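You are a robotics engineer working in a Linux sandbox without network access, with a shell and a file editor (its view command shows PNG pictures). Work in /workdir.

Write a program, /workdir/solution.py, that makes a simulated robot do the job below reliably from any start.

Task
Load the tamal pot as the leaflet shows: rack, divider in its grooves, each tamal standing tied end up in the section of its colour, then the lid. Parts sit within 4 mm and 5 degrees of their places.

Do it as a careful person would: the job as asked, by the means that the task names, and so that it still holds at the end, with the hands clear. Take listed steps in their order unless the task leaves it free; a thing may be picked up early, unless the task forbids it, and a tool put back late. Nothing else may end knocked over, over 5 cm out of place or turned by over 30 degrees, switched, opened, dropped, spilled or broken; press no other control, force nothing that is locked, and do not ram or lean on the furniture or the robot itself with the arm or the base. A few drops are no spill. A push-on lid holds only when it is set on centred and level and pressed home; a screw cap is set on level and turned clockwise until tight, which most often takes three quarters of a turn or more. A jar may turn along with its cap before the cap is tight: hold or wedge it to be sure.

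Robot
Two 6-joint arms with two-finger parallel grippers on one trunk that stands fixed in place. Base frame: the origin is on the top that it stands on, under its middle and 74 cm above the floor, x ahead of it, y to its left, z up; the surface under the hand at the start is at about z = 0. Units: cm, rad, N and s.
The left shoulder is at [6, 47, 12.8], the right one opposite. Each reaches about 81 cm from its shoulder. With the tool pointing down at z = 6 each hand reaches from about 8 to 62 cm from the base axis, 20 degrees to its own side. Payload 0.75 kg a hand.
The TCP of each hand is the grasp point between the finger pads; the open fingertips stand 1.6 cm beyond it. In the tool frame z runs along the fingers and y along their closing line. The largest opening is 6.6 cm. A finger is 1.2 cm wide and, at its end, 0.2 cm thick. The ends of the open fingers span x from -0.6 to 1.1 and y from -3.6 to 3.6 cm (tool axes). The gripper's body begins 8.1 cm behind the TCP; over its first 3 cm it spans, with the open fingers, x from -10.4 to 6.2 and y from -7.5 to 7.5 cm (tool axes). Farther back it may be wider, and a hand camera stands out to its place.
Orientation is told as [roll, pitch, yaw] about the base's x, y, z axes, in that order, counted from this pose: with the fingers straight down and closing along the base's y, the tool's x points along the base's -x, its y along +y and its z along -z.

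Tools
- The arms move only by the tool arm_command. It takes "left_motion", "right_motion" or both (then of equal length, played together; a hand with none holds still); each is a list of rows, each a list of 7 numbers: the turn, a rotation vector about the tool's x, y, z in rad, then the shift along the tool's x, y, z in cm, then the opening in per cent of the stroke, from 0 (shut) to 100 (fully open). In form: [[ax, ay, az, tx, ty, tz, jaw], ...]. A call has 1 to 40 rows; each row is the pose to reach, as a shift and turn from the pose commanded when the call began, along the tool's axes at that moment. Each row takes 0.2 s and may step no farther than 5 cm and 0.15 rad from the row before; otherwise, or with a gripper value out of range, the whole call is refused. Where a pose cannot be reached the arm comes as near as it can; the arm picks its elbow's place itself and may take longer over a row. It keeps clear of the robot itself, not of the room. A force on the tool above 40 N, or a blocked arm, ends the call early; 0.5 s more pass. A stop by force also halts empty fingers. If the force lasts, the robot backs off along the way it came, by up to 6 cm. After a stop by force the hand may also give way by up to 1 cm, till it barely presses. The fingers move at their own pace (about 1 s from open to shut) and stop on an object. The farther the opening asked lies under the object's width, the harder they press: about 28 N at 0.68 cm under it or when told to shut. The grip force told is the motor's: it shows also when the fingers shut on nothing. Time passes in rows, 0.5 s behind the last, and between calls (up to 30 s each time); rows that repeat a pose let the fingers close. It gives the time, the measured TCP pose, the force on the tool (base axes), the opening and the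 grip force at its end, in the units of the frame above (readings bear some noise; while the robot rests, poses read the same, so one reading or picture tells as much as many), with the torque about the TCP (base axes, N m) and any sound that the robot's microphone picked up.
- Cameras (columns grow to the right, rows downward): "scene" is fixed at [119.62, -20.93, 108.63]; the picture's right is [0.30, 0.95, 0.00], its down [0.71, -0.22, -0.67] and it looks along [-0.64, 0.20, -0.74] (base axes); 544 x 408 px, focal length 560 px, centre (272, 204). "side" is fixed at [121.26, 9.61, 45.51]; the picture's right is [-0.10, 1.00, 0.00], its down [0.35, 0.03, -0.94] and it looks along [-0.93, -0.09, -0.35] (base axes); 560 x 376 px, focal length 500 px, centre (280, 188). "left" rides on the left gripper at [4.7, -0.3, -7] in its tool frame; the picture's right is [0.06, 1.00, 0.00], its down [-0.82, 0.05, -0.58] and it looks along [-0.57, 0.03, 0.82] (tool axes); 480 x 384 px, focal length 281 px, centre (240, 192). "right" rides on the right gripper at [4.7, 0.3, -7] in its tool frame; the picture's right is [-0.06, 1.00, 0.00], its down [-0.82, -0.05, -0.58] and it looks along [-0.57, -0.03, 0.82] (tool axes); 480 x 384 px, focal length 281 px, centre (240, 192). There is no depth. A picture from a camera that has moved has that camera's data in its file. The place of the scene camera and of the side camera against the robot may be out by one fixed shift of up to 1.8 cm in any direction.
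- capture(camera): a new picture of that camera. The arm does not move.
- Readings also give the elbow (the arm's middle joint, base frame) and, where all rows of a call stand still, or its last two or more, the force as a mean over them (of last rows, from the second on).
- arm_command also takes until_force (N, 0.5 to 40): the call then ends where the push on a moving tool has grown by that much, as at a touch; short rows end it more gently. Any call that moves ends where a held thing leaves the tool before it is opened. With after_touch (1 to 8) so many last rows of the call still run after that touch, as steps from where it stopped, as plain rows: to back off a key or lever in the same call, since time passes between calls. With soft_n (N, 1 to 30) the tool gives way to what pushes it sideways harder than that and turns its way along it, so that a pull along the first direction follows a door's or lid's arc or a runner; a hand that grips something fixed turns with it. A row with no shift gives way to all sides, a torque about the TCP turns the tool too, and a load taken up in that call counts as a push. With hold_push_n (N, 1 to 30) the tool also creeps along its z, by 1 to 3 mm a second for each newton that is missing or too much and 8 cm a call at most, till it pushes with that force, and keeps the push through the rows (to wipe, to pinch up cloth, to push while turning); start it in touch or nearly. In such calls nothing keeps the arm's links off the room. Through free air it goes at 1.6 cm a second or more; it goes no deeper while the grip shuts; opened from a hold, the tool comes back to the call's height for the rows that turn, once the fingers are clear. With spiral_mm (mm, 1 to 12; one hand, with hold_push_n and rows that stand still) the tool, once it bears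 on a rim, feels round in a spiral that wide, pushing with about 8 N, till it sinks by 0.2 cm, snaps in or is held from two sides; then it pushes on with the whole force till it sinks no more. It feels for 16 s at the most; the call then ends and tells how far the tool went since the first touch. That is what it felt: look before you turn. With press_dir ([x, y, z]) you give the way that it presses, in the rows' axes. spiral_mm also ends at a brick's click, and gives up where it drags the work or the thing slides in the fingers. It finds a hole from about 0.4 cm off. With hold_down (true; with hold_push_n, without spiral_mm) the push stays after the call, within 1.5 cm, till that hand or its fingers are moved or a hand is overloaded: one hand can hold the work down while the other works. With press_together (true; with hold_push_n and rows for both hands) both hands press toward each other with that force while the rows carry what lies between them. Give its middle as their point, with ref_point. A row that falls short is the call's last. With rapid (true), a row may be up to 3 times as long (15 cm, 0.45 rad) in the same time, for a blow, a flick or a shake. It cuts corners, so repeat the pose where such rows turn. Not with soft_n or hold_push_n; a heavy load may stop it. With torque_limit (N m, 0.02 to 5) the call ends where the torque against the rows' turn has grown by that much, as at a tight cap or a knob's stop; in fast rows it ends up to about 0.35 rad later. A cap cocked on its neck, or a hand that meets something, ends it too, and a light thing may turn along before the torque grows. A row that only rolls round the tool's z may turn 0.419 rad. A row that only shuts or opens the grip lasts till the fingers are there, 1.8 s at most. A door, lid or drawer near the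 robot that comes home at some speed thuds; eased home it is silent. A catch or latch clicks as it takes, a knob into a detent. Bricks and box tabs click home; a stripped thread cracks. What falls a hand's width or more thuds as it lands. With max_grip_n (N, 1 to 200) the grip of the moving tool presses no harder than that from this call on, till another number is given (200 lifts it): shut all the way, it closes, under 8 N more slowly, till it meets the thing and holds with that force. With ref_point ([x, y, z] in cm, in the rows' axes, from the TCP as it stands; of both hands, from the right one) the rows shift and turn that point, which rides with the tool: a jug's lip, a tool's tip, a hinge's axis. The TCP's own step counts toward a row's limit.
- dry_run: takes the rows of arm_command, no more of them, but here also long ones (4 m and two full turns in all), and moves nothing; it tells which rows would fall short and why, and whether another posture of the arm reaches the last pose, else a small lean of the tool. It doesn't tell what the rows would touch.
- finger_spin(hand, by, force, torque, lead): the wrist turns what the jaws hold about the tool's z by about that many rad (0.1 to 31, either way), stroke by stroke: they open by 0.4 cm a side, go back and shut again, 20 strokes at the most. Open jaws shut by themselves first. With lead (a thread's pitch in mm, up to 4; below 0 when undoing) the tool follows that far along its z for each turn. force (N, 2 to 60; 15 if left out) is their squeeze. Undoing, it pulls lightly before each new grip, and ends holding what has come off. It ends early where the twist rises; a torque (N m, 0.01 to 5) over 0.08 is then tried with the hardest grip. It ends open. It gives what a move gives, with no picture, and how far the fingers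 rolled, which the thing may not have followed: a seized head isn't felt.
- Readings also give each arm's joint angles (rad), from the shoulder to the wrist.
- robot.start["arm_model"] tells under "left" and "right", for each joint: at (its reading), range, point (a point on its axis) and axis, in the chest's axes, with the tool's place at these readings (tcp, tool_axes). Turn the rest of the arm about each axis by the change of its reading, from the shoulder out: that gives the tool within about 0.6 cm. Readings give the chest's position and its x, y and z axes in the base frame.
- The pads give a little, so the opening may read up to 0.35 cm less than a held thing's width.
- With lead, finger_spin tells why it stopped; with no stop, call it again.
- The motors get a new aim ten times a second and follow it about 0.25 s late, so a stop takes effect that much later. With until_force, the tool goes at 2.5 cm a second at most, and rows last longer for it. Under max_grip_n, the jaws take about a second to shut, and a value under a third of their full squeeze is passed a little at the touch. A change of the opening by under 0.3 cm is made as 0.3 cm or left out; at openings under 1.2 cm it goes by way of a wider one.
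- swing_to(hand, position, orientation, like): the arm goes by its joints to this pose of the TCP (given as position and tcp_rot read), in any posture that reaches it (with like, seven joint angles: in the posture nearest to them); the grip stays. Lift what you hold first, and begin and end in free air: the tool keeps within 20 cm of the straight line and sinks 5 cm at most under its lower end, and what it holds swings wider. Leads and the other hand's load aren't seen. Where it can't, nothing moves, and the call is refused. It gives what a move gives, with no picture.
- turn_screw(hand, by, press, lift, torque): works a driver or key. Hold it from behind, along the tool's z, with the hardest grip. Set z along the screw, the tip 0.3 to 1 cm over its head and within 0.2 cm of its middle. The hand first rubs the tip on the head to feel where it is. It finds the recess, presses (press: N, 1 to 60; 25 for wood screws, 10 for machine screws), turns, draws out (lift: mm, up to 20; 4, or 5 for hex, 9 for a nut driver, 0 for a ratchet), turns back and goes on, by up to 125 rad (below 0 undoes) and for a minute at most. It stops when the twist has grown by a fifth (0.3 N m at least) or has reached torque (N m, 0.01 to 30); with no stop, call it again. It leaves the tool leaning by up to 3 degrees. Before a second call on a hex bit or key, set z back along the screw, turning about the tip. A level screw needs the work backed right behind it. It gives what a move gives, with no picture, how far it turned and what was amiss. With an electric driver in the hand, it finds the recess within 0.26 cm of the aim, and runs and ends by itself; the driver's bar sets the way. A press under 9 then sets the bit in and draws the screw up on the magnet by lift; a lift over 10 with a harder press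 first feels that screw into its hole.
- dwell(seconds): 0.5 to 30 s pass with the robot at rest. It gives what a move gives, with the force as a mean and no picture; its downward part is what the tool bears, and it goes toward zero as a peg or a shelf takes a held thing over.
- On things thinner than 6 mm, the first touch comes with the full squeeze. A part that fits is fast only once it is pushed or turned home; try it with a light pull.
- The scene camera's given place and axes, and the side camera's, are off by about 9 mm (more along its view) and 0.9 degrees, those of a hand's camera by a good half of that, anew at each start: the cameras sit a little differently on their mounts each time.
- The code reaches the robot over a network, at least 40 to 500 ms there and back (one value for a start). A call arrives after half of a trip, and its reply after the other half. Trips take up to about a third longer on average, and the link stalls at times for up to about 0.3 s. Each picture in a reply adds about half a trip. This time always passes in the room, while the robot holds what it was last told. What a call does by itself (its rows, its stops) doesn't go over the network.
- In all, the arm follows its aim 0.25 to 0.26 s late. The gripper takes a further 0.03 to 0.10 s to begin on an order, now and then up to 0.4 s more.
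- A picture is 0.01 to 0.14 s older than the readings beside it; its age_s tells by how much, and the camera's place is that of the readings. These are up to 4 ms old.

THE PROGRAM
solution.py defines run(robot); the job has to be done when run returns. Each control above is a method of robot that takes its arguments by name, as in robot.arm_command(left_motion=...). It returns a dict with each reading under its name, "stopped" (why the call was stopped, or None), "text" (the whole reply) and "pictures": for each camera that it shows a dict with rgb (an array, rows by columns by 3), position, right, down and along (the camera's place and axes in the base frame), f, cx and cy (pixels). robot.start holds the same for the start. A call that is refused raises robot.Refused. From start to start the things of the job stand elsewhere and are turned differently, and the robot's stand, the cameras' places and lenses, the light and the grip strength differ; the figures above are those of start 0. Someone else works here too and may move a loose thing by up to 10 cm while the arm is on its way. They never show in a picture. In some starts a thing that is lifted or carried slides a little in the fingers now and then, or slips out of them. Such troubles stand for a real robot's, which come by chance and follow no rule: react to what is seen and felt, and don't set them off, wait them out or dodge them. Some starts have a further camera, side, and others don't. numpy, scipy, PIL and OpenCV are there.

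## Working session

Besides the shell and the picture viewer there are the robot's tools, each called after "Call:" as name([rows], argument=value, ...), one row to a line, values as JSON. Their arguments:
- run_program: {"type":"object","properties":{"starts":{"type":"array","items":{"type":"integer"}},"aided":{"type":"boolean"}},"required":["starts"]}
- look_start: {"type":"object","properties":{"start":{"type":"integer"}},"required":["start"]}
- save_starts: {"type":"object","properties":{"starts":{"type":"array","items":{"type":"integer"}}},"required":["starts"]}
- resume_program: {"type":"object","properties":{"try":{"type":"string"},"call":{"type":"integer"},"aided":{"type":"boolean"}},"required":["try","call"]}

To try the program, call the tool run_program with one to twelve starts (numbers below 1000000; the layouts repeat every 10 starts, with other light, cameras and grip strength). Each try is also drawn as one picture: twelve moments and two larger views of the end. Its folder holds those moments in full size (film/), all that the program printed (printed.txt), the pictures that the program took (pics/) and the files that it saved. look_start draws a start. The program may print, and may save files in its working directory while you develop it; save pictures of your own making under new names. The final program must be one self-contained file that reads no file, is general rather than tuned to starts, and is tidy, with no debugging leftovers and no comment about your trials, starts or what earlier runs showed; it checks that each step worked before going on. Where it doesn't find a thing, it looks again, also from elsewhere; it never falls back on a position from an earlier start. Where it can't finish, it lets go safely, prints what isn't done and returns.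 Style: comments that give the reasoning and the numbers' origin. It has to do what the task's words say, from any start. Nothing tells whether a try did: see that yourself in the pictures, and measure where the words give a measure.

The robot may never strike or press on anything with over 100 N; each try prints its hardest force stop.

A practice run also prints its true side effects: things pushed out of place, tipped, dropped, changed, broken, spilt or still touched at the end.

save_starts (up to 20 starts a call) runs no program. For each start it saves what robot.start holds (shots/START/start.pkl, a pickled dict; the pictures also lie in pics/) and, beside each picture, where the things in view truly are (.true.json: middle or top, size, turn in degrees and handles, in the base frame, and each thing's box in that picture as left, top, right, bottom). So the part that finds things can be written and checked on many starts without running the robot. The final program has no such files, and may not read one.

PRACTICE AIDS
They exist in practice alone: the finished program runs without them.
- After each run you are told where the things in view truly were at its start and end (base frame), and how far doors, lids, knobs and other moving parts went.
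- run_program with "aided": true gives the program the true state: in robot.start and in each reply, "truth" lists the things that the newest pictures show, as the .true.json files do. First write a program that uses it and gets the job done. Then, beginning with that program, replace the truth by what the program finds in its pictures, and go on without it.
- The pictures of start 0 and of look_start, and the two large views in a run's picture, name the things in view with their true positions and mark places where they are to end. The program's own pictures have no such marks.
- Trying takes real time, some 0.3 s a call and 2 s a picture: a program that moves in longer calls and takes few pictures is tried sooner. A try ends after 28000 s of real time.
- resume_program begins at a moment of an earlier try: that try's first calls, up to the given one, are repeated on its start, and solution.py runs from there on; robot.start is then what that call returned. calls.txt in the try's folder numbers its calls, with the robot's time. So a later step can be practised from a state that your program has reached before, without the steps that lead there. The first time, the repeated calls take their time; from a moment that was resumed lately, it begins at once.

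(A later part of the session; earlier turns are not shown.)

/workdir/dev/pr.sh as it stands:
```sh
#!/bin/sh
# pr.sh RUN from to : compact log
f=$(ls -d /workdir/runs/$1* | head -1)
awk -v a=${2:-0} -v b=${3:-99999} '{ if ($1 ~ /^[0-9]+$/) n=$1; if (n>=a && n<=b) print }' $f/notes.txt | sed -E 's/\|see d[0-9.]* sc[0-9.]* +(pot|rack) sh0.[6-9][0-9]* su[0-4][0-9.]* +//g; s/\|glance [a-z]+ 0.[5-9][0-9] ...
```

Call:
run_program(starts=[14,19,130,116,15,121], aided=true)

```text
start 14: the program ran to its end; ended at 761 s after 380 calls; force stops 0; side effects: none; picture: runs/037_start14/film.png
truly, at the start (base frame, cm): steaming rack middle [42.8, -18.0, 7.5], turned 135.0 degrees; pot divider middle [50.2, 3.2, 5.8], turned -165.0 degrees; green tamal middle [13.4, 19.1, 6.4], turned 135.0 degrees; green tamal middle [22.6, 19.8, 6.4], turned 135.0 degrees; green tamal middle [4.2, 18.4, 6.4], turned 135.0 degrees; red tamal middle [14.1, 28.3, 6.4], turned 135.0 degrees; red tamal middle [12.7, 9.9, 6.4], turned 135.0 degrees; red tamal middle [17.7, 14.8, 6.4], turned 135.0 degrees; pink tamal middle [18.4, 24.0, 6.4], turned 135.0 degrees; pink tamal middle [9.2, 23.3, 6.4], turned 135.0 degrees; pink tamal middle [8.5, 14.1, 6.4], turned 135.0 degrees; domed lid middle [62.8, -16.8, 5.0], turned 135.0 degrees; leaflet middle [24.4, -30.6, 13.3], turned 132.0 degrees; tamal work board middle [36.4, -0.4, 1.5], turned 135.0 degrees; tamal pot middle [27.9, -1.1, 7.0], turned 135.0 degrees
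truly, at the end (base frame, cm): steaming rack middle [27.9, -1.2, 7.9], turned 135.0 degrees; pot divider middle [25.8, -0.6, 8.8], turned -105.0 degrees; green tamal middle [22.1, -2.1, 9.4], turned -136.0 degrees; green tamal middle [26.8, -6.7, 9.4], turned -135.0 degrees; green tamal middle [25.0, -3.9, 9.4], turned 45.0 degrees; red tamal middle [31.5, -2.1, 9.4], turned 163.0 degrees; red tamal middle [33.0, 1.0, 9.4], turned 164.0 degrees; red tamal middle [31.4, -5.6, 9.4], turned 166.0 degrees; pink tamal middle [29.8, 4.0, 9.4], turned -75.0 degrees; pink tamal middle [26.7, 2.7, 9.4], turned -76.0 degrees; pink tamal middle [23.2, 2.5, 9.4], turned 106.0 degrees; domed lid middle [28.0, -1.2, 15.6], turned 135.0 degrees; leaflet middle [24.4, -30.6, 13.3], turned 132.0 degrees; tamal pot middle [27.9, -1.2, 7.0], turned 135.0 degrees; tamal work board middle [36.4, -0.4, 1.5], turned 135.0 degrees
73 STOP stopped in row 9 (left hand): the held thing left the tool
74 Beginning anew: the left arm was stopped in row 9 (left hand): the held thing left the tool.
171 STOP stopped in row 7 (left hand): the held thing left the tool
172 Beginning anew: the left arm was stopped in row 7 (left hand): the held thing left the tool.
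380 The pot is loaded and closed.
380 calls 380 cpu 145

start 19: the program ran to its end; ended at 814 s after 410 calls; force stops 0; side effects: none; picture: runs/037_start19/film.png
truly, at the start (base frame, cm): steaming rack middle [42.8, -18.0, 7.5], turned 135.0 degrees; pot divider middle [50.2, 3.2, 5.8], turned -165.0 degrees; green tamal middle [13.4, 19.1, 6.4], turned 135.0 degrees; green tamal middle [22.6, 19.8, 6.4], turned 135.0 degrees; green tamal middle [4.2, 18.4, 6.4], turned 135.0 degrees; red tamal middle [14.1, 28.3, 6.4], turned 135.0 degrees; red tamal middle [12.7, 9.9, 6.4], turned 135.0 degrees; red tamal middle [17.7, 14.8, 6.4], turned 135.0 degrees; pink tamal middle [18.4, 24.0, 6.4], turned 135.0 degrees; pink tamal middle [9.2, 23.3, 6.4], turned 135.0 degrees; pink tamal middle [8.5, 14.1, 6.4], turned 135.0 degrees; domed lid middle [62.8, -16.8, 5.0], turned 135.0 degrees; tamal pot middle [27.9, -1.1, 7.0], turned 135.0 degrees; tamal work board middle [36.4, -0.4, 1.5], turned 135.0 degrees; leaflet middle [18.7, -20.8, 13.3], turned 136.0 degrees
truly, at the end (base frame, cm): steaming rack middle [27.9, -1.3, 7.9], turned 139.0 degrees; pot divider middle [25.9, -0.8, 8.8], turned -105.0 degrees; green tamal middle [22.1, -2.1, 9.4], turned -136.0 degrees; green tamal middle [26.9, -6.9, 9.4], turned -135.0 degrees; green tamal middle [25.0, -4.0, 9.4], turned 45.0 degrees; red tamal middle [31.5, -2.2, 9.4], turned 161.0 degrees; red tamal middle [33.0, 1.0, 9.4], turned 161.0 degrees; red tamal middle [31.2, -5.9, 9.4], turned 166.0 degrees; pink tamal middle [26.9, 2.6, 9.4], turned -76.0 degrees; pink tamal middle [30.0, 4.1, 9.4], turned -76.0 degrees; pink tamal middle [23.3, 2.1, 9.4], turned 105.0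 degrees; domed lid middle [28.0, -1.2, 15.6], turned 135.0 degrees; leaflet middle [18.7, -20.8, 13.3], turned 136.0 degrees; tamal pot middle [27.9, -1.2, 7.0], turned 135.0 degrees; tamal work board middle [36.4, -0.4, 1.5], turned 135.0 degrees
40 STOP stopped in row 7 (right hand): the held thing left the tool
41 Beginning anew: the right arm was stopped in row 7 (right hand): the held thing left the tool.
56 STOP stopped in row 8 (right hand): the held thing left the tool
57 Beginning anew: the right arm was stopped in row 8 (right hand): the held thing left the tool.
194 STOP stopped in row 9 (left hand): the held thing left the tool
195 Beginning anew: the left arm was stopped in row 9 (left hand): the held thing left the tool.
410 The pot is loaded and closed.
410 calls 410 cpu 153

start 130: the program ran to its end; ended at 754 s after 365 calls; force stops 0; side effects: none; picture: runs/037_start130/film.png
truly, at the start (base frame, cm): steaming rack middle [42.8, -18.0, 7.5], turned 135.0 degrees; pot divider middle [50.2, 3.2, 5.8], turned -165.0 degrees; green tamal middle [13.4, 19.1, 6.4], turned 135.0 degrees; green tamal middle [22.6, 19.8, 6.4], turned 135.0 degrees; green tamal middle [4.2, 18.4, 6.4], turned 135.0 degrees; red tamal middle [14.1, 28.3, 6.4], turned 135.0 degrees; red tamal middle [12.7, 9.9, 6.4], turned 135.0 degrees; red tamal middle [17.7, 14.8, 6.4], turned 135.0 degrees; pink tamal middle [18.4, 24.0, 6.4], turned 135.0 degrees; pink tamal middle [9.2, 23.3, 6.4], turned 135.0 degrees; pink tamal middle [8.5, 14.1, 6.4], turned 135.0 degrees; domed lid middle [62.8, -16.8, 5.0], turned 135.0 degrees; tamal pot middle [27.9, -1.1, 7.0], turned 135.0 degrees; tamal work board middle [36.4, -0.4, 1.5], turned 135.0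 degrees; leaflet middle [19.0, -25.7, 13.3], turned 140.0 degrees
truly, at the end (base frame, cm): steaming rack middle [27.9, -1.1, 7.9], turned 135.0 degrees; pot divider middle [25.8, -0.6, 8.8], turned -105.0 degrees; green tamal middle [22.1, -2.3, 9.4], turned 46.0 degrees; green tamal middle [27.0, -6.8, 9.4], turned -134.0 degrees; red tamal middle [31.5, -2.3, 9.4], turned 165.0 degrees; red tamal middle [33.2, 1.0, 9.4], turned 165.0 degrees; red tamal middle [31.3, -5.6, 9.4], turned 166.0 degrees; pink tamal middle [26.7, 2.6, 9.4], turned -76.0 degrees; pink tamal middle [30.0, 4.1, 9.4], turned -76.0 degrees; pink tamal middle [23.2, 2.1, 9.4], turned 105.0 degrees; domed lid middle [27.9, -1.1, 15.6], turned 135.0 degrees; leaflet middle [19.0, -25.7, 13.3], turned 140.0 degrees; tamal pot middle [27.9, -1.1, 7.0], turned 135.0 degrees; tamal work board middle [36.4, -0.4, 1.5], turned 135.0 degrees
365 The pot is loaded and closed.
365 calls 365 cpu 128

start 116: the program ran to its end; ended at 3690 s after 1319 calls; force stops 1, the hardest at 43 N; side effects: none; picture: runs/037_start116/film.png
truly, at the start (base frame, cm): steaming rack middle [42.8, -18.0, 7.5], turned 135.0 degrees; pot divider middle [50.2, 3.2, 5.8], turned -165.0 degrees; green tamal middle [13.4, 19.1, 6.4], turned 135.0 degrees; green tamal middle [22.6, 19.8, 6.4], turned 135.0 degrees; green tamal middle [4.2, 18.4, 6.4], turned 135.0 degrees; red tamal middle [14.1, 28.3, 6.4], turned 135.0 degrees; red tamal middle [12.7, 9.9, 6.4], turned 135.0 degrees; red tamal middle [17.7, 14.8, 6.4], turned 135.0 degrees; pink tamal middle [18.4, 24.0, 6.4], turned 135.0 degrees; pink tamal middle [9.2, 23.3, 6.4], turned 135.0 degrees; pink tamal middle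 [8.5, 14.1, 6.4], turned 135.0 degrees; domed lid middle [62.8, -16.8, 5.0], turned 135.0 degrees; tamal pot middle [27.9, -1.1, 7.0], turned 135.0 degrees; tamal work board middle [36.4, -0.4, 1.5], turned 135.0 degrees; leaflet middle [15.1, -27.8, 13.3], turned 146.0 degrees
truly, at the end (base frame, cm): steaming rack middle [27.9, -1.1, 7.9], turned 136.0 degrees; pot divider middle [26.0, -0.5, 8.8], turned -106.0 degrees; green tamal middle [22.2, -1.8, 9.4], turned 172.0 degrees; green tamal middle [26.8, -6.4, 9.4], turned -136.0 degrees; green tamal middle [25.2, -3.7, 9.4], turned 43.0 degrees; red tamal middle [31.9, -1.9, 9.4], turned 165.0 degrees; red tamal middle [33.5, 1.1, 9.4], turned 167.0 degrees; red tamal middle [31.7, -5.4, 9.4], turned 172.0 degrees; pink tamal middle [28.1, 2.1, 9.5], turned -75.0 degrees; pink tamal middle [30.1, 4.2, 9.4], turned 129.0 degrees; pink tamal middle [23.9, 2.6, 9.4], turned 37.0 degrees; domed lid middle [62.8, -16.8, 5.0], turned 135.0 degrees; leaflet middle [15.1, -27.8, 13.3], turned 146.0 degrees; tamal pot middle [27.9, -1.1, 7.0], turned 134.0 degrees; tamal work board middle [36.4, -0.4, 1.5], turned 135.0 degrees
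topped in row 10 (left hand): the held thing left the tool.
198 Beginning anew: the green tamal has slid too far to be put in.
229 Beginning anew: the green tamal has slid too far to be put in.
237 STOP stopped in row 7 (left hand): the force on the tool changed by as much as was asked
247 STOP stopped in row 4 (left hand): the force on the tool changed by as much as was asked
258 STOP stopped in row 4 (left hand): the force on the tool changed by as much as was asked
345 Beginning anew: the red tamal has slid too far to be put in.
376 Beginning anew: the left arm finds no free way.
516 Beginning anew: the pink tamal has slid too far to be put in.
524 STOP stopped in row 6 (left hand): the force on the tool changed by as much as was asked
535 STOP stopped in row 5 (left hand): the force on the tool changed by as much as was asked
545 STOP stopped in row 6 (left hand): the force on the tool changed by as much as was asked
570 STOP stopped in row 3 (left hand): the force on the tool passed its limit at 43 N (the readings are from after the stop)
571 Beginning anew: the left arm was stopped in row 3 (left hand): the force on the tool passed its limit at 43 N (the readings are from after the stop).
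605 STOP stopped in row 5 (left hand): the force on the tool changed by as much as was asked
614 STOP stopped in row 8 (left hand): the force on the tool changed by as much as was asked
625 STOP stopped in row 9 (left hand): the force on the tool changed by as much as was asked
668 Beginning anew: the pink tamal is no longer where it was.
730 Beginning anew: the pink tamal has slid too far to be put in.
767 Beginning anew: the pink tamal has slid too far to be put in.
805 Beginning anew: the pink tamal has slid too far to be put in.
910 Beginning anew: no arm can take the pink tamal.
944 Beginning anew: no arm can take the pink tamal.
978 Beginning anew: no arm can take the pink tamal.
1012 Beginning anew: no arm can take the pink tamal.
1046 Beginning anew: no arm can take the pink tamal.
1080 Beginning anew: no arm can take the pink tamal.
1114 Beginning anew: no arm can take the pink tamal.
1148 Beginning anew: no arm can take the pink tamal.
1182 Beginning anew: no arm can take the pink tamal.
1216 Beginning anew: no arm can take the pink tamal.
1250 Beginning anew: no arm can take the pink tamal.
1284 Beginning anew: no arm can take the pink tamal.
1318 Beginning anew: no arm can take the pink tamal.
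1319 Not in place: pink tamal, lid.
1319 calls 1319 cpu 1365

start 15: the program ran to its end; ended at 761 s after 363 calls; force stops 0; side effects: none; picture: runs/037_start15/film.png
truly, at the start (base frame, cm): steaming rack middle [42.8, -18.0, 7.5], turned 135.0 degrees; pot divider middle [50.2, 3.2, 5.8], turned -165.0 degrees; green tamal middle [13.4, 19.1, 6.4], turned 135.0 degrees; green tamal middle [22.6, 19.8, 6.4], turned 135.0 degrees; green tamal middle [4.2, 18.4, 6.4], turned 135.0 degrees; red tamal middle [14.1, 28.3, 6.4], turned 135.0 degrees; red tamal middle [12.7, 9.9, 6.4], turned 135.0 degrees; red tamal middle [17.7, 14.8, 6.4], turned 135.0 degrees; pink tamal middle [18.4, 24.0, 6.4], turned 135.0 degrees; pink tamal middle [9.2, 23.3, 6.4], turned 135.0 degrees; pink tamal middle [8.5, 14.1, 6.4], turned 135.0 degrees; domed lid middle [62.8, -16.8, 5.0], turned 135.0 degrees; tamal pot middle [27.9, -1.1, 7.0], turned 135.0 degrees; tamal work board middle [36.4, -0.4, 1.5], turned 135.0 degrees; leaflet middle [21.4, -27.7, 13.3], turned 140.0 degrees
truly, at the end (base frame, cm): steaming rack middle [27.8, -1.1, 7.9], turned 135.0 degrees; pot divider middle [25.8, -0.6, 8.8], turned -105.0 degrees; green tamal middle [22.0, -1.9, 9.4], turned 45.0 degrees; green tamal middle [27.1, -6.6, 9.4], turned -134.0 degrees; green tamal middle [25.1, -3.9, 9.4], turned 45.0 degrees; red tamal middle [31.7, -2.1, 9.4], turned 165.0 degrees; red tamal middle [33.3, 1.0, 9.4], turned 165.0 degrees; red tamal middle [31.4, -5.3, 9.4], turned 165.0 degrees; pink tamal middle [29.9, 4.1, 9.4], turned -76.0 degrees; pink tamal middle [26.9, 2.6, 9.4], turned -76.0 degrees; pink tamal middle [23.6, 2.4, 9.4], turned 105.0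 degrees; domed lid middle [27.9, -1.2, 15.6], turned 135.0 degrees; leaflet middle [21.4, -27.7, 13.3], turned 140.0 degrees; tamal pot middle [27.9, -1.1, 7.0], turned 135.0 degrees; tamal work board middle [36.4, -0.4, 1.5], turned 135.0 degrees
363 The pot is loaded and closed.
363 calls 363 cpu 140

start 121: the program ran to its end; ended at 719 s after 359 calls; force stops 0; side effects: none; picture: runs/037_start121/film.png
truly, at the start (base frame, cm): steaming rack middle [42.8, -18.0, 7.5], turned 135.0 degrees; pot divider middle [50.2, 3.2, 5.8], turned -165.0 degrees; green tamal middle [13.4, 19.1, 6.4], turned 135.0 degrees; green tamal middle [22.6, 19.8, 6.4], turned 135.0 degrees; green tamal middle [4.2, 18.4, 6.4], turned 135.0 degrees; red tamal middle [14.1, 28.3, 6.4], turned 135.0 degrees; red tamal middle [12.7, 9.9, 6.4], turned 135.0 degrees; red tamal middle [17.7, 14.8, 6.4], turned 135.0 degrees; pink tamal middle [18.4, 24.0, 6.4], turned 135.0 degrees; pink tamal middle [9.2, 23.3, 6.4], turned 135.0 degrees; pink tamal middle [8.5, 14.1, 6.4], turned 135.0 degrees; domed lid middle [62.8, -16.8, 5.0], turned 135.0 degrees; tamal pot middle [27.9, -1.1, 7.0], turned 135.0 degrees; tamal work board middle [36.4, -0.4, 1.5], turned 135.0 degrees; leaflet middle [20.7, -30.8, 13.3], turned 131.0 degrees
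truly, at the end (base frame, cm): steaming rack middle [27.9, -1.2, 7.9], turned 135.0 degrees; pot divider middle [25.9, -0.7, 8.8], turned -105.0 degrees; green tamal middle [22.0, -2.3, 9.4], turned 45.0 degrees; green tamal middle [27.0, -7.0, 9.4], turned -136.0 degrees; green tamal middle [25.0, -4.1, 9.4], turned 45.0 degrees; red tamal middle [31.6, -2.3, 9.4], turned 165.0 degrees; red tamal middle [33.3, 0.8, 9.4], turned 165.0 degrees; red tamal middle [31.5, -5.8, 9.4], turned 165.0 degrees; pink tamal middle [26.8, 2.5, 9.4], turned -76.0 degrees; pink tamal middle [29.9, 3.9, 9.4], turned -76.0 degrees; pink tamal middle [23.2, 2.0, 9.4], turned 104.0 degrees; domed lid middle [27.9, -1.2, 15.6], turned 136.0 degrees; leaflet middle [20.7, -30.8, 13.3], turned 131.0 degrees; tamal pot middle [27.9, -1.2, 7.0], turned 135.0 degrees; tamal work board middle [36.4, -0.4, 1.5], turned 135.0 degrees
359 The pot is loaded and closed.
359 calls 359 cpu 119
```

```bash
cd /workdir; W=230 dev/pr.sh 037_start116 60 345
```

```text
61 |see d0.06 sc0.28 pot NO |gap 0.69 |load sc0.64 ang0 [ 0. -0. 0.] sh0.86 su0.7 sh0.91 su0.8 |at [-0.07 -0.05 0.38] tilt [0.15 0.02] yaw 151.6 [1.3, 2.0, -0.9]
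65 |home [-0.05 -0.13 0.31] tilt [0.16 0.52] yaw 151.7
66 |glance leaflet 0.73
68 |see d0.37 sc0.67 sh0.89 su2.8 
== divider risk 3.1 left yaw -75 lean 30 seat 180 [50.22 0.82 1.2 ]
72 |see d0.23 sc0.50 sh0.77 su2.4 
75 |see d0.12 sc0.61 sh0.84 su3.0 
78 |gap 0.12
80 |gap 0.12 |load sc0.46 ang0 [-0.26 0. 0.15] sh0.66 su1.7 
83 |gap 0.12 |load sc0.54 ang0 [-0. -0. -0.] sh0.77 su2.3 sh0.68 su1.0 |at [ 0.71 -0.21 13.39] tilt [ 0.21 -0.11] yaw 179.3 [0.5, 0.2, -1.9]
84 |to [ 0.03 -0.08 12.35]
87 |gap 0.12 |load sc0.55 ang0 [-0.04 -0. 0.14] sh0.82 su0.9 sh0.85 su2.4 |at [ 0.17 -0.06 12.33] tilt [ 0.16 -0.2 ] yaw -179.8 [-0.5, -1.8, -2.0] |to [ 0.11 -0.23 12.2 ]
88 |to [ 0.11 -0.23 11.25]
91 |gap 0.12 |load sc0.59 ang0 [-0.09 0. 0.04] sh0.83 su0.6 sh0.82 su1.1 |at [ 0.11 -0.27 11.41] tilt [-1.9 3.53] yaw -179.7 [-0.4, 2.4, -2.1] |to [-0.13 0.27 11.25]
92 |to [-0.07 0.14 10.7 ]
96 |gap 0.12 |load sc0.58 ang0 [-0. -0. -0.] sh0.83 su0.5 sh0.80 su0.9 |at [-0.06 -0.01 10.48] tilt [0.06 0.12] yaw 180.0 [1.1, -2.7, -0.6] |to [0. 0. 9.]
99 |gap 0.12 |load sc0.55 ang0 [-0. -0. -0.] sh0.79 su0.6 sh0.72 su0.7 |at [-0.09 0. 9.06] tilt [ 0.08 -0.12] yaw -179.8 [-0.1, 1.4, -2.0] |to [0. 0. 4.2]
102 |see d0.09 sc0.11 rack NO |gap 0.12 |load sc0.51 ang1 [ 0.05 -0. 0.09] sh0.80 su0.5 sh0.78 su0.8 |at [-0.04 -0.11 4.31] tilt [-0.13 -0.2 ] yaw 179.9 [0.7, -0.9, -1.5]
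103 |land [-0.13 0.03 0.34]
104 |land [0.07 0.02 0.17]
105 |land [-0.08 0.02 0.05]
107 |see d0.06 sc0.28 pot NO |see d0.09 sc0.37 sh0.00 su0.0 REJ |see d0.10 sc0.36 sh0.25 su1.6 REJ |gap 0.12 |load sc0.49 ang0 [-0. 0. -0.] sh0.83 su0.8 sh0.70 su0.6 |at [-0.09 -0.04 3.05] tilt [ 0.12 -0.09] yaw 180.0 [-0.2, 0.1, 
111 |see d0.23 sc0.69 sh0.86 su0.6 |see d0.16 sc0.67 sh0.83 su1.7 |home [-0.09 -0.05 2.93] tilt [-0.05 0.11] yaw -180.0
== green tamal risk 5.3 left yaw -136 lean 35 seat 0 [22.38 19.92 1.2 ]
116 |see d0.38 sc0.68 sh0.90 su1.5 
120 |see d0.11 sc0.67 sh0.88 su0.9 
125 |gap 2.89
127 |gap 2.89 |load sc0.43 ang3 [-0.82 -0. 0.93] sh0.81 su1.4 
130 |gap 2.89 |load sc0.63 ang3 [-0. -0. -0.] sh0.62 su1.6 sh0.83 su1.3 |at [ 4.83 3.01 13.98] tilt [-0.16 2.51] yaw -0.4 [1.0, -3.2, 0.2]
132 |to [4.62 3.42 4.3 ]
136 |land [0.08 0.08 0.43]
137 |land [-0.07 -0.07 0.31]
141 |see d0.23 sc0.58 sh0.84 su1.4 |see d0.24 sc0.63 sh0.87 su2.3 |home [4.49 3.17 3.2 ] tilt [ 0.25 -0.47] yaw 0.3
== green tamal risk 4.6 left yaw 44 lean 30 seat 180 [ 3.93 18.34 1.22]
146 |see d0.37 sc0.73 sh0.84 su2.2 
149 |see d0.11 sc0.71 sh0.81 su1.6 
151 |gap 2.9
153 |gap 2.9 |load sc0.37 ang0 [-0.1 -0. 1.44] sh0.60 su2.9 
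156 |gap 2.9 |load sc0.63 ang1 [-0.19 -0.01 -0.12] sh0.58 su1.1 sh0.73 su2.3 |at [ 3.94 -0.19 14.79] tilt [-0.08 0.19] yaw -179.7 [0.7, -2.3, 0.3]
158 |to [3.9 0. 4.3]
160 |land [0. 0.16 0.21]
164 |see d0.23 sc0.57 sh0.81 su1.6 |see d0.23 sc0.51 sh0.78 su1.7 |home [ 3.74 -0.07 3.2 ] tilt [ 0.39 -0.03] yaw 179.5
== green tamal risk 5.3 left yaw -136 lean 20 seat 0 [13.15 18.95 1.22]
169 |see d0.36 sc0.65 sh0.87 su0.8 
172 |see d0.11 sc0.69 sh0.86 su0.9 
174 |gap 2.87
!! STOP stopped in row 10 (left hand): the held thing left the tool
TROUBLE 
!! the left arm was stopped in row 10 (left hand): the held thing left the tool.
178 |glance leaflet 0.74
180 |see d0.38 sc0.56 sh0.67 su0.4 |see d0.32 sc0.72 sh0.82 su0.8 |see d0.29 sc0.60 sh0.69 su1.1 
182 |see d0.24 sc0.47 sh0.84 su1.3 |see d0.14 sc0.47 sh0.60 su0.7 |see d0.12 sc0.63 sh0.81 su1.4 
184 |see d0.26 sc0.62 sh0.61 su1.2 |see d0.13 sc0.62 sh0.64 su2.4 |see d0.11 sc0.56 sh0.73 su2.3 
186 |see d0.25 sc0.64 sh0.80 su0.9 |see d0.14 sc0.72 sh0.71 su1.9 |see d0.09 sc0.50 sh0.71 su0.5 |hunt green tamal sc0.54 [13.01 19.09 1.52] axis [-0. -0. 1.] 
== green tamal risk 5.2 left yaw -136 lean 20 seat 0 [12.99 19.09 1.52]
190 |see d0.38 sc0.65 sh0.88 su1.2 
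193 |see d0.12 sc0.67 sh0.88 su1.4 
196 |gap 2.89
198 |gap 2.65 |load sc0.46 ang6 [ 0.41 -0. -0.04] sh0.81 su2.3 
TROUBLE 
!! the green tamal has slid too far to be put in.
199 |load sc0.72 ang0 [-0. 0. 0.] sh0.86 su0.5 
200 |see d0.19 sc0.00 green tamal NO
203 |load sc0.71 ang1 [-0.09 0. 0.03] sh0.90 su0.6 
204 |see d0.21 sc0.00 green tamal NO
206 |load sc0.72 ang4 [-0. 0. 0.] sh0.84 su1.3 |down [-0.06 -0.19 -0.22] 0.9239326188146753
210 |glance leaflet 0.74
212 |see d0.30 sc0.52 sh0.61 su0.4 |see d0.13 sc0.68 sh0.75 su0.4 |see d0.28 sc0.71 sh0.89 su0.4 
214 |see d0.23 sc0.49 sh0.68 su1.0 |see d0.11 sc0.58 sh0.52 su0.7 |see d0.10 sc0.63 sh0.82 su1.8 
216 |see d0.25 sc0.60 sh0.71 su1.0 |see d0.12 sc0.64 sh0.72 su2.0 |see d0.11 sc0.55 sh0.65 su2.0 
218 |see d0.25 sc0.66 sh0.82 su0.7 |see d0.12 sc0.72 sh0.71 su1.3 |see d0.09 sc0.66 sh0.80 su0.6 |hunt green tamal sc0.57 [13.23 19.07 1.26] axis [-0.01 0.01 1. ] 
== green tamal risk 5.3 left yaw -132 lean 20 seat 0 [13.2 19.12 1.26]
222 |see d0.38 sc0.66 sh0.88 su0.5 
225 |see d0.11 sc0.66 sh0.88 su1.1 
227 |gap 2.82
229 |gap 2.82 |load sc0.46 ang2 [-0.87 -0.01 1.15] sh0.63 su1.4 
TROUBLE 
!! the green tamal has slid too far to be put in.
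230 |load sc0.61 ang0 [ 0.06 0. -0.13] sh0.82 su3.5 
231 |see d0.19 sc0.00 green tamal NO
234 |load sc0.69 ang2 [-0.04 -0. -0.09] sh0.89 su2.5 
235 |see d0.21 sc0.00 green tamal NO
!! STOP stopped in row 7 (left hand): the force on the tool changed by as much as was asked
239 |load sc0.53 ang0 [-0.83 -0.05 -0.56] sh0.53 su1.9 |down [-0.96 -0.16 1.79] 3.195746060676354
241 |see d0.21 sc0.00 green tamal NO
244 |load sc0.52 ang0 [-0.2 0.01 0.3 ] sh0.54 su0.5 
245 |see d0.22 sc0.00 green tamal NO
!! STOP stopped in row 4 (left hand): the force on the tool changed by as much as was asked
249 |load sc0.60 ang7 [-0. -0.03 -0.54] sh0.69 su3.6 |down [0.55 1.64 2.19] 9.653066117773344
251 |see d0.21 sc0.00 green tamal NO
254 |load sc0.59 ang4 [-0.49 0.01 0.54] sh0.76 su1.4 
255 |see d0.23 sc0.00 green tamal NO
!! STOP stopped in row 4 (left hand): the force on the tool changed by as much as was asked
260 |load sc0.62 ang2 [-0.32 -0.02 -0.16] sh0.48 su1.4 |down [-0.26 0.5 2.29] 1.9950359226973113
264 |glance leaflet 0.74
266 |see d0.33 sc0.73 sh0.85 su0.4 |see d0.13 sc0.53 sh0.67 su0.2 |see d0.09 sc0.09 pink tamal NO
268 |see d0.26 sc0.73 sh0.62 su1.0 |see d0.12 sc0.49 sh0.79 su0.8 |see d0.09 sc0.11 pink tamal NO
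270 |see d0.25 sc0.61 sh0.74 su1.4 |see d0.12 sc0.61 sh0.59 su0.6 |see d0.09 sc0.23 sh0.14 su0.2 REJ
272 |see d0.27 sc0.72 sh0.88 su0.3 |see d0.11 sc0.66 sh0.79 su1.9 |see d0.08 sc0.13 pink tamal NO |hunt green tamal sc0.69 [13.9 19.82 2.17] axis [-0.63 -0.55 0.54] 
== RESCUE green tamal risk 17.3 left lean 60 at 6.3 tool [ 0.24 -0.28 -0.93] end [50.53 0.8 1.2 ] 0.0 [ 0.22 -0.84 -0.5 ]
277 |see d0.56 sc0.69 sh0.82 su2.1 
281 |see d0.19 sc0.56 sh0.68 su1.5 
282 |gap 3.04
284 |gap 3.04 |swing sc0.42 tilt 56 |load sc0.43 ang1 [0.19 0. 0.02] sh0.50 su0.7 
285 |swing sc0.46 tilt 57 |load sc0.46 ang1 [ 0.1 -0.04 -0.08] sh0.56 su1.7 
287 |swing sc0.65 tilt 3 |load sc0.64 ang2 [-0.6 -0. 0.78] sh0.54 su1.3 
288 |see d0.40 sc0.37 sh0.65 su2.1 
292 |swing sc0.66 tilt 0 |load sc0.66 ang0 [-0.04 -0. 0.13] sh0.55 su1.0 
293 |see d0.20 sc0.62 sh0.65 su2.9 
297 |swing sc0.67 tilt 0 |load sc0.67 ang0 [-0.13 0. 0.18] sh0.64 su1.7 |down [ 0.15 -0.11 0.06] 0.7663892750949025
300 |glance leaflet 0.73
304 |see d0.19 sc0.00 red tamal NO |see d0.32 sc0.00 red tamal NO
306 |see d0.15 sc0.00 red tamal NO |see d0.30 sc0.00 red tamal NO
308 |see d0.18 sc0.00 red tamal NO |see d0.31 sc0.00 red tamal NO
310 |see d0.27 sc0.07 pot NO |see d0.28 sc0.00 red tamal NO |see d0.39 sc0.00 red tamal NO |hunt green tamal sc0.59 [50.6 1.4 1.67] axis [-0.02 0.01 1. ] 
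== green tamal risk 14.9 left yaw -53 lean 30 seat 120 [50.47 1.49 1.67]
314 |see d0.40 sc0.69 sh0.78 su1.2 
317 |see d0.19 sc0.71 sh0.83 su1.3 
319 |gap 2.48
321 |gap 2.48 |load sc0.51 ang0 [-0.47 -0. 0.38] sh0.63 su1.9 
324 |gap 2.48 |load sc0.62 ang0 [-0.16 0.01 0.32] sh0.71 su1.3 sh0.70 su1.5 |at [ 4.53 -3.48 13.96] tilt [0.3 0.44] yaw 120.3 [0.1, 0.7, -1.2]
326 |to [ 4.62 -3.42 4.3 ]
329 |land [-0.01 0.01 0.23]
333 |see d0.23 sc0.51 sh0.74 su1.0 |see d0.23 sc0.48 sh0.72 su1.7 |home [ 4.49 -3.51 3.19] tilt [ 0.74 -0.07] yaw 120.2
== red tamal risk 6.0 left yaw -137 lean 35 seat -60 [17.31 14.99 1.18]
338 |see d0.25 sc0.71 sh0.85 su0.9 
341 |see d0.09 sc0.73 sh0.81 su0.8 
343 |gap 2.86
345 |gap 2.86 |load sc0.30 ang0 [-0.37 -0. 1.59] sh0.41 su1.4 
TROUBLE 
!! the red tamal has slid too far to be put in.
```

View /workdir/runs/037_start116/film.png

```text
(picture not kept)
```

```bash
cd /workdir && W=250 dev/pr.sh 037_start116 346 945 | sed -E 's/\|see d[0-9.]* sc[0-9.]* (sh[0-9.]* su[0-9.]* (REJ)?|[a-z]+ (tamal )?NO) ?/./g' | grep -vE '^[0-9]+ \.+ *$'
```

```text
346 |load sc0.68 ang2 [-0.23 -0. -0.33] sh0.83 su3.9 
350 |load sc0.73 ang0 [ 0. -0. -0.] sh0.78 su1.0 
353 |load sc0.63 ang6 [ 0.22 0. -0.02] sh0.58 su1.5 |down [-0.33 -0.75 0.02] 2.7213203420698027
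357 |glance leaflet 0.74
365 ...|hunt red tamal sc0.69 [17.3 15.13 1.33] axis [-0. -0.01 1. ] 
== red tamal risk 5.9 left yaw -137 lean 35 seat -60 [17.27 15.08 1.33]
374 |gap 2.83
376 |gap 2.83 |load sc0.31 ang2 [-0.12 0.01 1.64] sh0.59 su2.6 
TROUBLE 
!! the left arm finds no free way.
377 |load sc0.73 ang0 [-0.19 -0. -0.11] sh0.83 su1.6 
382 |load sc0.72 ang1 [ 0.09 -0. -0.05] sh0.76 su2.0 
386 |load sc0.71 ang3 [-0. -0. -0.] sh0.76 su1.8 |down [ 0.04 -0.14 -0.08] 1.0037788846122775
390 |glance leaflet 0.74
398 ...|hunt red tamal sc0.69 [17.16 15.07 1.37] axis [0.02 0.02 1. ]
== red tamal risk 5.9 left yaw -137 lean 35 seat -60 [17.26 15.17 1.36]
410 |gap 2.86
412 |gap 2.86 |load sc0.63 ang1 [-0.58 0. 0.75] sh0.78 su1.7 
416 |gap 2.83 |load sc0.64 ang0 [-0.07 0. 0.28] sh0.79 su2.9 sh0.74 su2.2 |at [ 0.39 5.84 14.69] tilt [2.15 1.21] yaw -57.9 [-2.3, 4.7, -3.3]
418 |to [0.65 5.71 4.3 ]
422 |land [ 0.05 -0. 0.49]
423 |land [-0.07 -0.05 0.28]
427 ..|home [0.32 5.63 3.15] tilt [-0.18 0.29] yaw -60.2
== red tamal risk 5.3 left yaw -136 lean 35 seat -60 [14.17 28.29 1.15]
437 |gap 2.89
439 |gap 2.89 |load sc0.33 ang2 [-0.81 -0. 0.93] sh0.81 su1.8 
442 |gap 2.89 |load sc0.67 ang0 [-0. 0. 0.] sh0.72 su1.7 sh0.83 su1.5 |at [-2.04 3.44 14.07] tilt [0.54 0.97] yaw -59.4 [-0.6, 0.3, -0.6]
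445 |to [-1.95 3.38 4.3 ]
447 |land [ 0.14 -0.11 0.22]
451 ..|home [-2.14 3.35 3.17] tilt [-0.41 -0.06] yaw -60.8
== red tamal risk 5.2 left yaw -138 lean 30 seat -60 [12.38 10.16 1.21]
461 |gap 2.84
463 |gap 2.84 |load sc0.49 ang2 [-0.8 0.01 1.03] sh0.75 su1.5 
466 |gap 2.84 |load sc0.71 ang0 [ 0.17 -0. -0.1 ] sh0.88 su1.4 sh0.72 su2.4 |at [-5.54 2.5 14.71] tilt [0.73 0.5 ] yaw -59.4 [0.9, -1.6, -0.5]
468 |to [-5.27 2.29 4.3 ]
471 |land [ 0.02 -0.21 0.33]
472 |land [0.04 0.05 0.26]
476 ..|home [-5.46 2.31 3.2 ] tilt [-0.93 0.41] yaw -59.8
== pink tamal risk 4.4 left yaw -137 lean 20 seat 60 [17.99 24.03 1.23]
484 |gap 2.86
486 |gap 2.86 |load sc0.58 ang2 [-0.64 -0. 0.87] sh0.81 su1.1 
490 |gap 2.86 |load sc0.67 ang0 [ 0.15 -0. -0.16] sh0.77 su1.2 sh0.86 su1.9 |at [-1.55 -3.78 14.52] tilt [-0.56 1.07] yaw 60.0 [-1.3, 3.6, -2.0]
492 |to [-1.95 -3.38 4.3 ]
496 |land [0.09 0.28 0.14]
497 |land [0.12 0.34 0.09]
498 |land [0.11 0.24 0.11]
499 |land [0.04 0.21 0.08]
503 ..|home [-1.84 -3.38 3.19] tilt [ 0.72 -0. ] yaw 61.0
== pink tamal risk 4.4 left yaw -136 lean 20 seat 60 [ 8.96 23.23 1.19]
514 |gap 2.83
516 |gap 2.83 |load sc0.39 ang1 [-0.89 -0. 1.07] sh0.48 su2.1 
TROUBLE 
!! the pink tamal has slid too far to be put in.
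517 |load sc0.52 ang2 [ 0.21 0. -0.29] sh0.55 su0.8 
521 |load sc0.52 ang1 [ 0.09 -0. -0.03] sh0.61 su1.7 
!! STOP stopped in row 6 (left hand): the force on the tool changed by as much as was asked
526 |load sc0.53 ang1 [-0.25 -0.01 -0.12] sh0.52 su1.0 |down [-0.59 0.38 1.82] 1.7944350384298404
532 |load sc0.54 ang5 [-0.09 -0. 0.03] sh0.52 su0.8 
!! STOP stopped in row 5 (left hand): the force on the tool changed by as much as was asked
537 |load sc0.55 ang1 [-0.19 -0.02 -0.25] sh0.51 su1.5 |down [-0.45 0.52 1.88] 2.60709483542474
542 |load sc0.54 ang2 [ 0. -0. 0.] sh0.44 su0.7 
!! STOP stopped in row 6 (left hand): the force on the tool changed by as much as was asked
547 |load sc0.52 ang2 [-0.48 -0.02 -0.15] sh0.48 su2.6 |down [-0.97 -0.41 1.84] 3.0522483831471745
550 |glance leaflet 0.74
558 ..|hunt pink tamal sc0.59 [ 9.8 25.29 4.2 ] axis [-0.43 -0.9 0.03] 
== RESCUE pink tamal risk 11.0 left lean 75 at 4.4 tool [ 0.12 0.2 -0.97] end [46.22 -8.98 1.2 ] 0.0 [-0. -0.97 -0.26]
!! STOP stopped in row 3 (left hand): the force on the tool passed its limit at 43 N (the readings are from after the stop)
TROUBLE 
!! the left arm was stopped in row 3 (left hand): the force on the tool passed its limit at 43 N (the readings are from after the stop).
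573 |glance leaflet 0.75
581 ..|hunt pink tamal sc0.61 [10.14 24.67 3.58] axis [-0.43 -0.89 0.11] 
== RESCUE pink tamal risk 27.7 left lean 90 at 6.5 tool [-0.05 -0.1 -0.99] end [46.22 -8.98 1.2 ] 0.0 [-0. -1. -0.]
590 |gap 3.16
592 |gap 3.15 |swing sc0.41 tilt 85 |load sc0.49 ang4 [-0.86 -0. 0.48] sh0.67 su1.1 
593 |swing sc0.62 tilt 91 |load sc0.62 ang5 [-0.59 -0. 0.15] sh0.60 su0.8 
597 |swing sc0.57 tilt 1 |load sc0.57 ang1 [-0.11 -0. -0.09] sh0.74 su0.8 
602 |swing sc0.59 tilt 0 |load sc0.59 ang0 [-0.1 0. 0.01] sh0.65 su1.0 
!! STOP stopped in row 5 (left hand): the force on the tool changed by as much as was asked
607 |swing sc0.58 tilt 1 |load sc0.58 ang0 [-0.01 -0. -0.1 ] sh0.60 su0.3 |down [ 0.24 -0.2 1.74] 0.6490473269514032
612 |swing sc0.59 tilt 0 |load sc0.59 ang0 [-0.1 0. 0.01] sh0.68 su0.2 
!! STOP stopped in row 8 (left hand): the force on the tool changed by as much as was asked
616 |swing sc0.59 tilt 1 |load sc0.59 ang0 [ 0.09 -0. -0.11] sh0.72 su1.0 |down [ 0.14 -0.08 1.46] 0.9638365802068145
621 |swing sc0.61 tilt 1 |load sc0.61 ang0 [-0.1 0. 0.01] sh0.73 su0.4 
!! STOP stopped in row 9 (left hand): the force on the tool changed by as much as was asked
627 |swing sc0.62 tilt 1 |load sc0.62 ang0 [-0.1 0. 0.01] sh0.74 su0.5 |down [ 0.22 -0.19 1.41] 0.9103357986710042
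630 |glance leaflet 0.75
639 .|hunt pink tamal sc0.67 [46.97 -8.53 1.2 ] axis [0. 0. 1.] 
== pink tamal risk 6.9 right yaw 66 lean 35 seat 60 [46.97 -8.53 1.2 ]
651 |gap 2.46
653 |gap 2.46 |load sc0.69 ang0 [-0.03 0. 0.14] sh0.76 su1.4 
656 |gap 2.46 |load sc0.57 ang0 [ 0.19 0. -0.26] sh0.65 su1.9 sh0.64 su3.2 |at [-5.76 -2.49 14.86] tilt [ 2.84 -0.79] yaw 61.1 [0.7, 3.1, 0.4]
657 |to [-5.27 -2.29 4.3 ]
659 |land [-0.06 0.04 0.06]
663 ..|home [-5.25 -2.23 3.16] tilt [ 0.01 -0.73] yaw 60.6
== pink tamal risk 5.5 left yaw 44 lean 15 seat 60 [ 8.36 14.2 1.22]
TROUBLE 
!! the pink tamal is no longer where it was.
670 |glance leaflet 0.74
678 .|hunt pink tamal sc0.63 [ 8.88 15.09 1.89] axis [-0.32 -0.37 0.87] 
== RESCUE pink tamal risk 13.4 left lean 45 at 4.2 tool [ 0.3 -0.39 -0.87] end [50.53 0.8 1.2 ] 0.0 [ 0.35 -0.61 -0.71]
686 |gap 2.89
688 |gap 2.89 |swing sc0.38 tilt 32 |load sc0.30 ang0 [-0.99 0.1 -0.06] sh0.00 su0.0 REJ
689 |swing sc0.38 tilt 32 |load sc0.31 ang0 [-0.99 0.1 -0.06] sh0.00 su0.0 REJ
694 |swing sc0.39 tilt 2 |load sc0.36 ang0 [-1.27 0.01 0.42] sh0.00 su0.0 REJ
699 |swing sc0.39 tilt 12 |load sc0.35 ang9 [-1.34 -0. 0.16] sh0.00 su0.0 REJ
703 |swing sc0.28 tilt 36 |load sc0.30 ang2 [-0.12 0. -0.7 ] sh0.00 su0.0 REJ |down [ 0.07 -0.1 0.3 ] 0.1561904805594573
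706 |glance leaflet 0.74
716 .|hunt pink tamal sc0.67 [49.81 1.52 1.13] axis [ 0.06 -0.07 1. ] 
== pink tamal risk 18.8 left yaw -58 lean 30 seat -150 [50.16 1.13 1.11]
728 |gap 2.53
730 |gap 2.53 |load sc0.45 ang5 [-0.78 0. 1.09] sh0.41 su1.8 
TROUBLE 
!! the pink tamal has slid too far to be put in.
731 |load sc0.51 ang0 [ 0.09 -0. -0.05] sh0.46 su0.3 
737 |load sc0.44 ang0 [ 0. -0. 0.] sh0.42 su0.6 
740 |load sc0.40 ang1 [-0.08 -0. 0.06] sh0.44 su0.5 |down [ 0.17 -0.18 0.32] 0.3568114659429993
744 |glance leaflet 0.75
752 .|hunt pink tamal sc0.67 [49.51 2.03 1.19] axis [ 0.06 -0.08 1. ] 
== pink tamal risk 17.6 left yaw -33 lean 30 seat 180 [49.87 1.55 1.16]
765 |gap 2.36
767 |gap 2.36 |load sc0.51 ang4 [ 0.28 0. -0.73] sh0.86 su1.8 
TROUBLE 
!! the pink tamal has slid too far to be put in.
768 |load sc0.72 ang0 [-0.09 -0. 0.05] sh0.82 su0.3 
773 |load sc0.65 ang0 [ 0. 0. -0.] sh0.82 su0.6 
778 |load sc0.65 ang0 [-0. -0. -0.] sh0.86 su0.8 |down [-0.06 0. -0.01] 0.266196361726072
782 |glance leaflet 0.74
784 |see d0.29 sc0.32 pot sh0.56 su1.0 
790 .|hunt pink tamal sc0.67 [49.12 2.16 1.2 ] axis [ 0.07 -0.08 0.99] 
== pink tamal risk 16.3 left yaw -10 lean 30 seat -120 [49.56 1.7 1.16]
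803 |gap 2.06
805 |gap 2.06 |load sc0.41 ang2 [-0.74 -0. 1.18] sh0.68 su1.5 
TROUBLE 
!! the pink tamal has slid too far to be put in.
806 |load sc0.67 ang3 [ 0.09 -0. -0.05] sh0.70 su1.5 
811 |load sc0.67 ang0 [ 0.26 -0. -0.37] sh0.76 su0.9 
817 |load sc0.67 ang0 [ 0.25 -0.01 -0.37] sh0.72 su0.5 |down [ 0.03 -0.13 0.45] 0.36348740725972584
821 |glance leaflet 0.73
827 |see d0.24 sc0.31 pot sh0.56 su0.7 
829 .|hunt pink tamal sc0.68 [48.59 2.16 1.21] axis [ 0.08 -0.07 0.99] 
== pink tamal risk 15.8 left yaw -41 lean 30 seat 0 [49.06 1.72 1.18]
839 |gap 2.19
841 |gap 2.19 |load sc0.51 ang0 [-0.09 0. 0.04] sh0.82 su1.9 
844 |gap 2.18 |load sc0.49 ang1 [ 0.17 -0. -0.1 ] sh0.33 su2.4 REJ sh0.79 su0.8 |at [ 0.96 -5.2 14.6 ] tilt [-0.15 -0.95] yaw 0.3 [0.2, -1.5, 0.5]
846 |to [ 0.65 -5.71 4.3 ]
850 |land [-0.03 0.04 -0.02]
854 ..|home [ 0.37 -5.46 3.11] tilt [-0.66 -0.59] yaw -0.4
855 |glance leaflet 0.73
860 .......|see d0.18 sc0.17 pink tamal
867 |glance leaflet 0.77
876 .|hunt pink tamal sc0.33 [29.46 0.77 5.1 ] axis [-0.12 -0.13 0.98]
878 |see d0.41 sc0.52 pot sh0.59 su1.2 .
884 .|hunt pink tamal sc0.12 [29.93 22.41 15.28] axis [ 0.59 -0.78 0.21]
892 .|hunt pink tamal sc0.36 [28.09 4.55 7.18] axis [-0.08 -0.63 0.77]
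901 .|hunt pink tamal sc0.34 [29.75 0.24 5.18] axis [-0.17 -0.06 0.98]
910 .|hunt pink tamal sc0.42 [26.62 2.92 4.63] axis [ 0.23 -0.11 0.97] 
TROUBLE 
!! no arm can take the pink tamal.
911 |glance leaflet 0.76
919 .|hunt pink tamal sc0.34 [29.52 1.25 3.35] axis [0.33 0.17 0.93]
927 |see d0.42 sc0.38 pot sh0.57 su1.7 .|hunt pink tamal sc0.15 [33.78 16.69 17.94] axis [-0.81 0.54 0.23]
935 .|hunt pink tamal sc0.42 [27.79 3.59 4.73] axis [ 0.12 -0.19 0.97]
944 .|hunt pink tamal sc0.40 [28.93 0.98 2.3 ] axis [-0.81 0.23 0.54] 
TROUBLE 
!! no arm can take the pink tamal.
945 |glance leaflet 0.76
```

```bash
cd /workdir && OPENBLAS_NUM_THREADS=1 SC=1.1 COLS=4 python3 dev/replay.py 037_start116 120 127 129 130 149 153 155 156 225 229 341 345 > /dev/null 2>&1; cat dev/slips.py
```

```text
"""slips.py RUN...: what followed each slip"""
import sys,glob,re
for run in sorted(sum((glob.glob(f'/workdir/runs/{a}*') for a in sys.argv[1:]),[])):
    try: lines=open(run+'/notes.txt').read().split('\n')
    except FileNotFoundError: continue
    print(run.split('/')[-1]); n=0; want=False
    for l in lines:
        m=re.match(r'^(\d+)',l)
        if m: n=int(m.group(1))
        if 'Beginning anew' in l and 'no arm' not in l: print('  ',n,l.split('anew: ')[1][:90].replace('the left arm was stopped in ','')); want=True
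        if 'INJECT' in l: print('  ',n,l)
        if want and '|hunt' in l: print('      ',n,l[l.index('|hunt'):][:90]); want=False
        if 'RESCUE' in l: print('      ',n,l[:150]); want=True
        if '|down' in l: print('      ',n,l[l.index('|down'):][:60])
```

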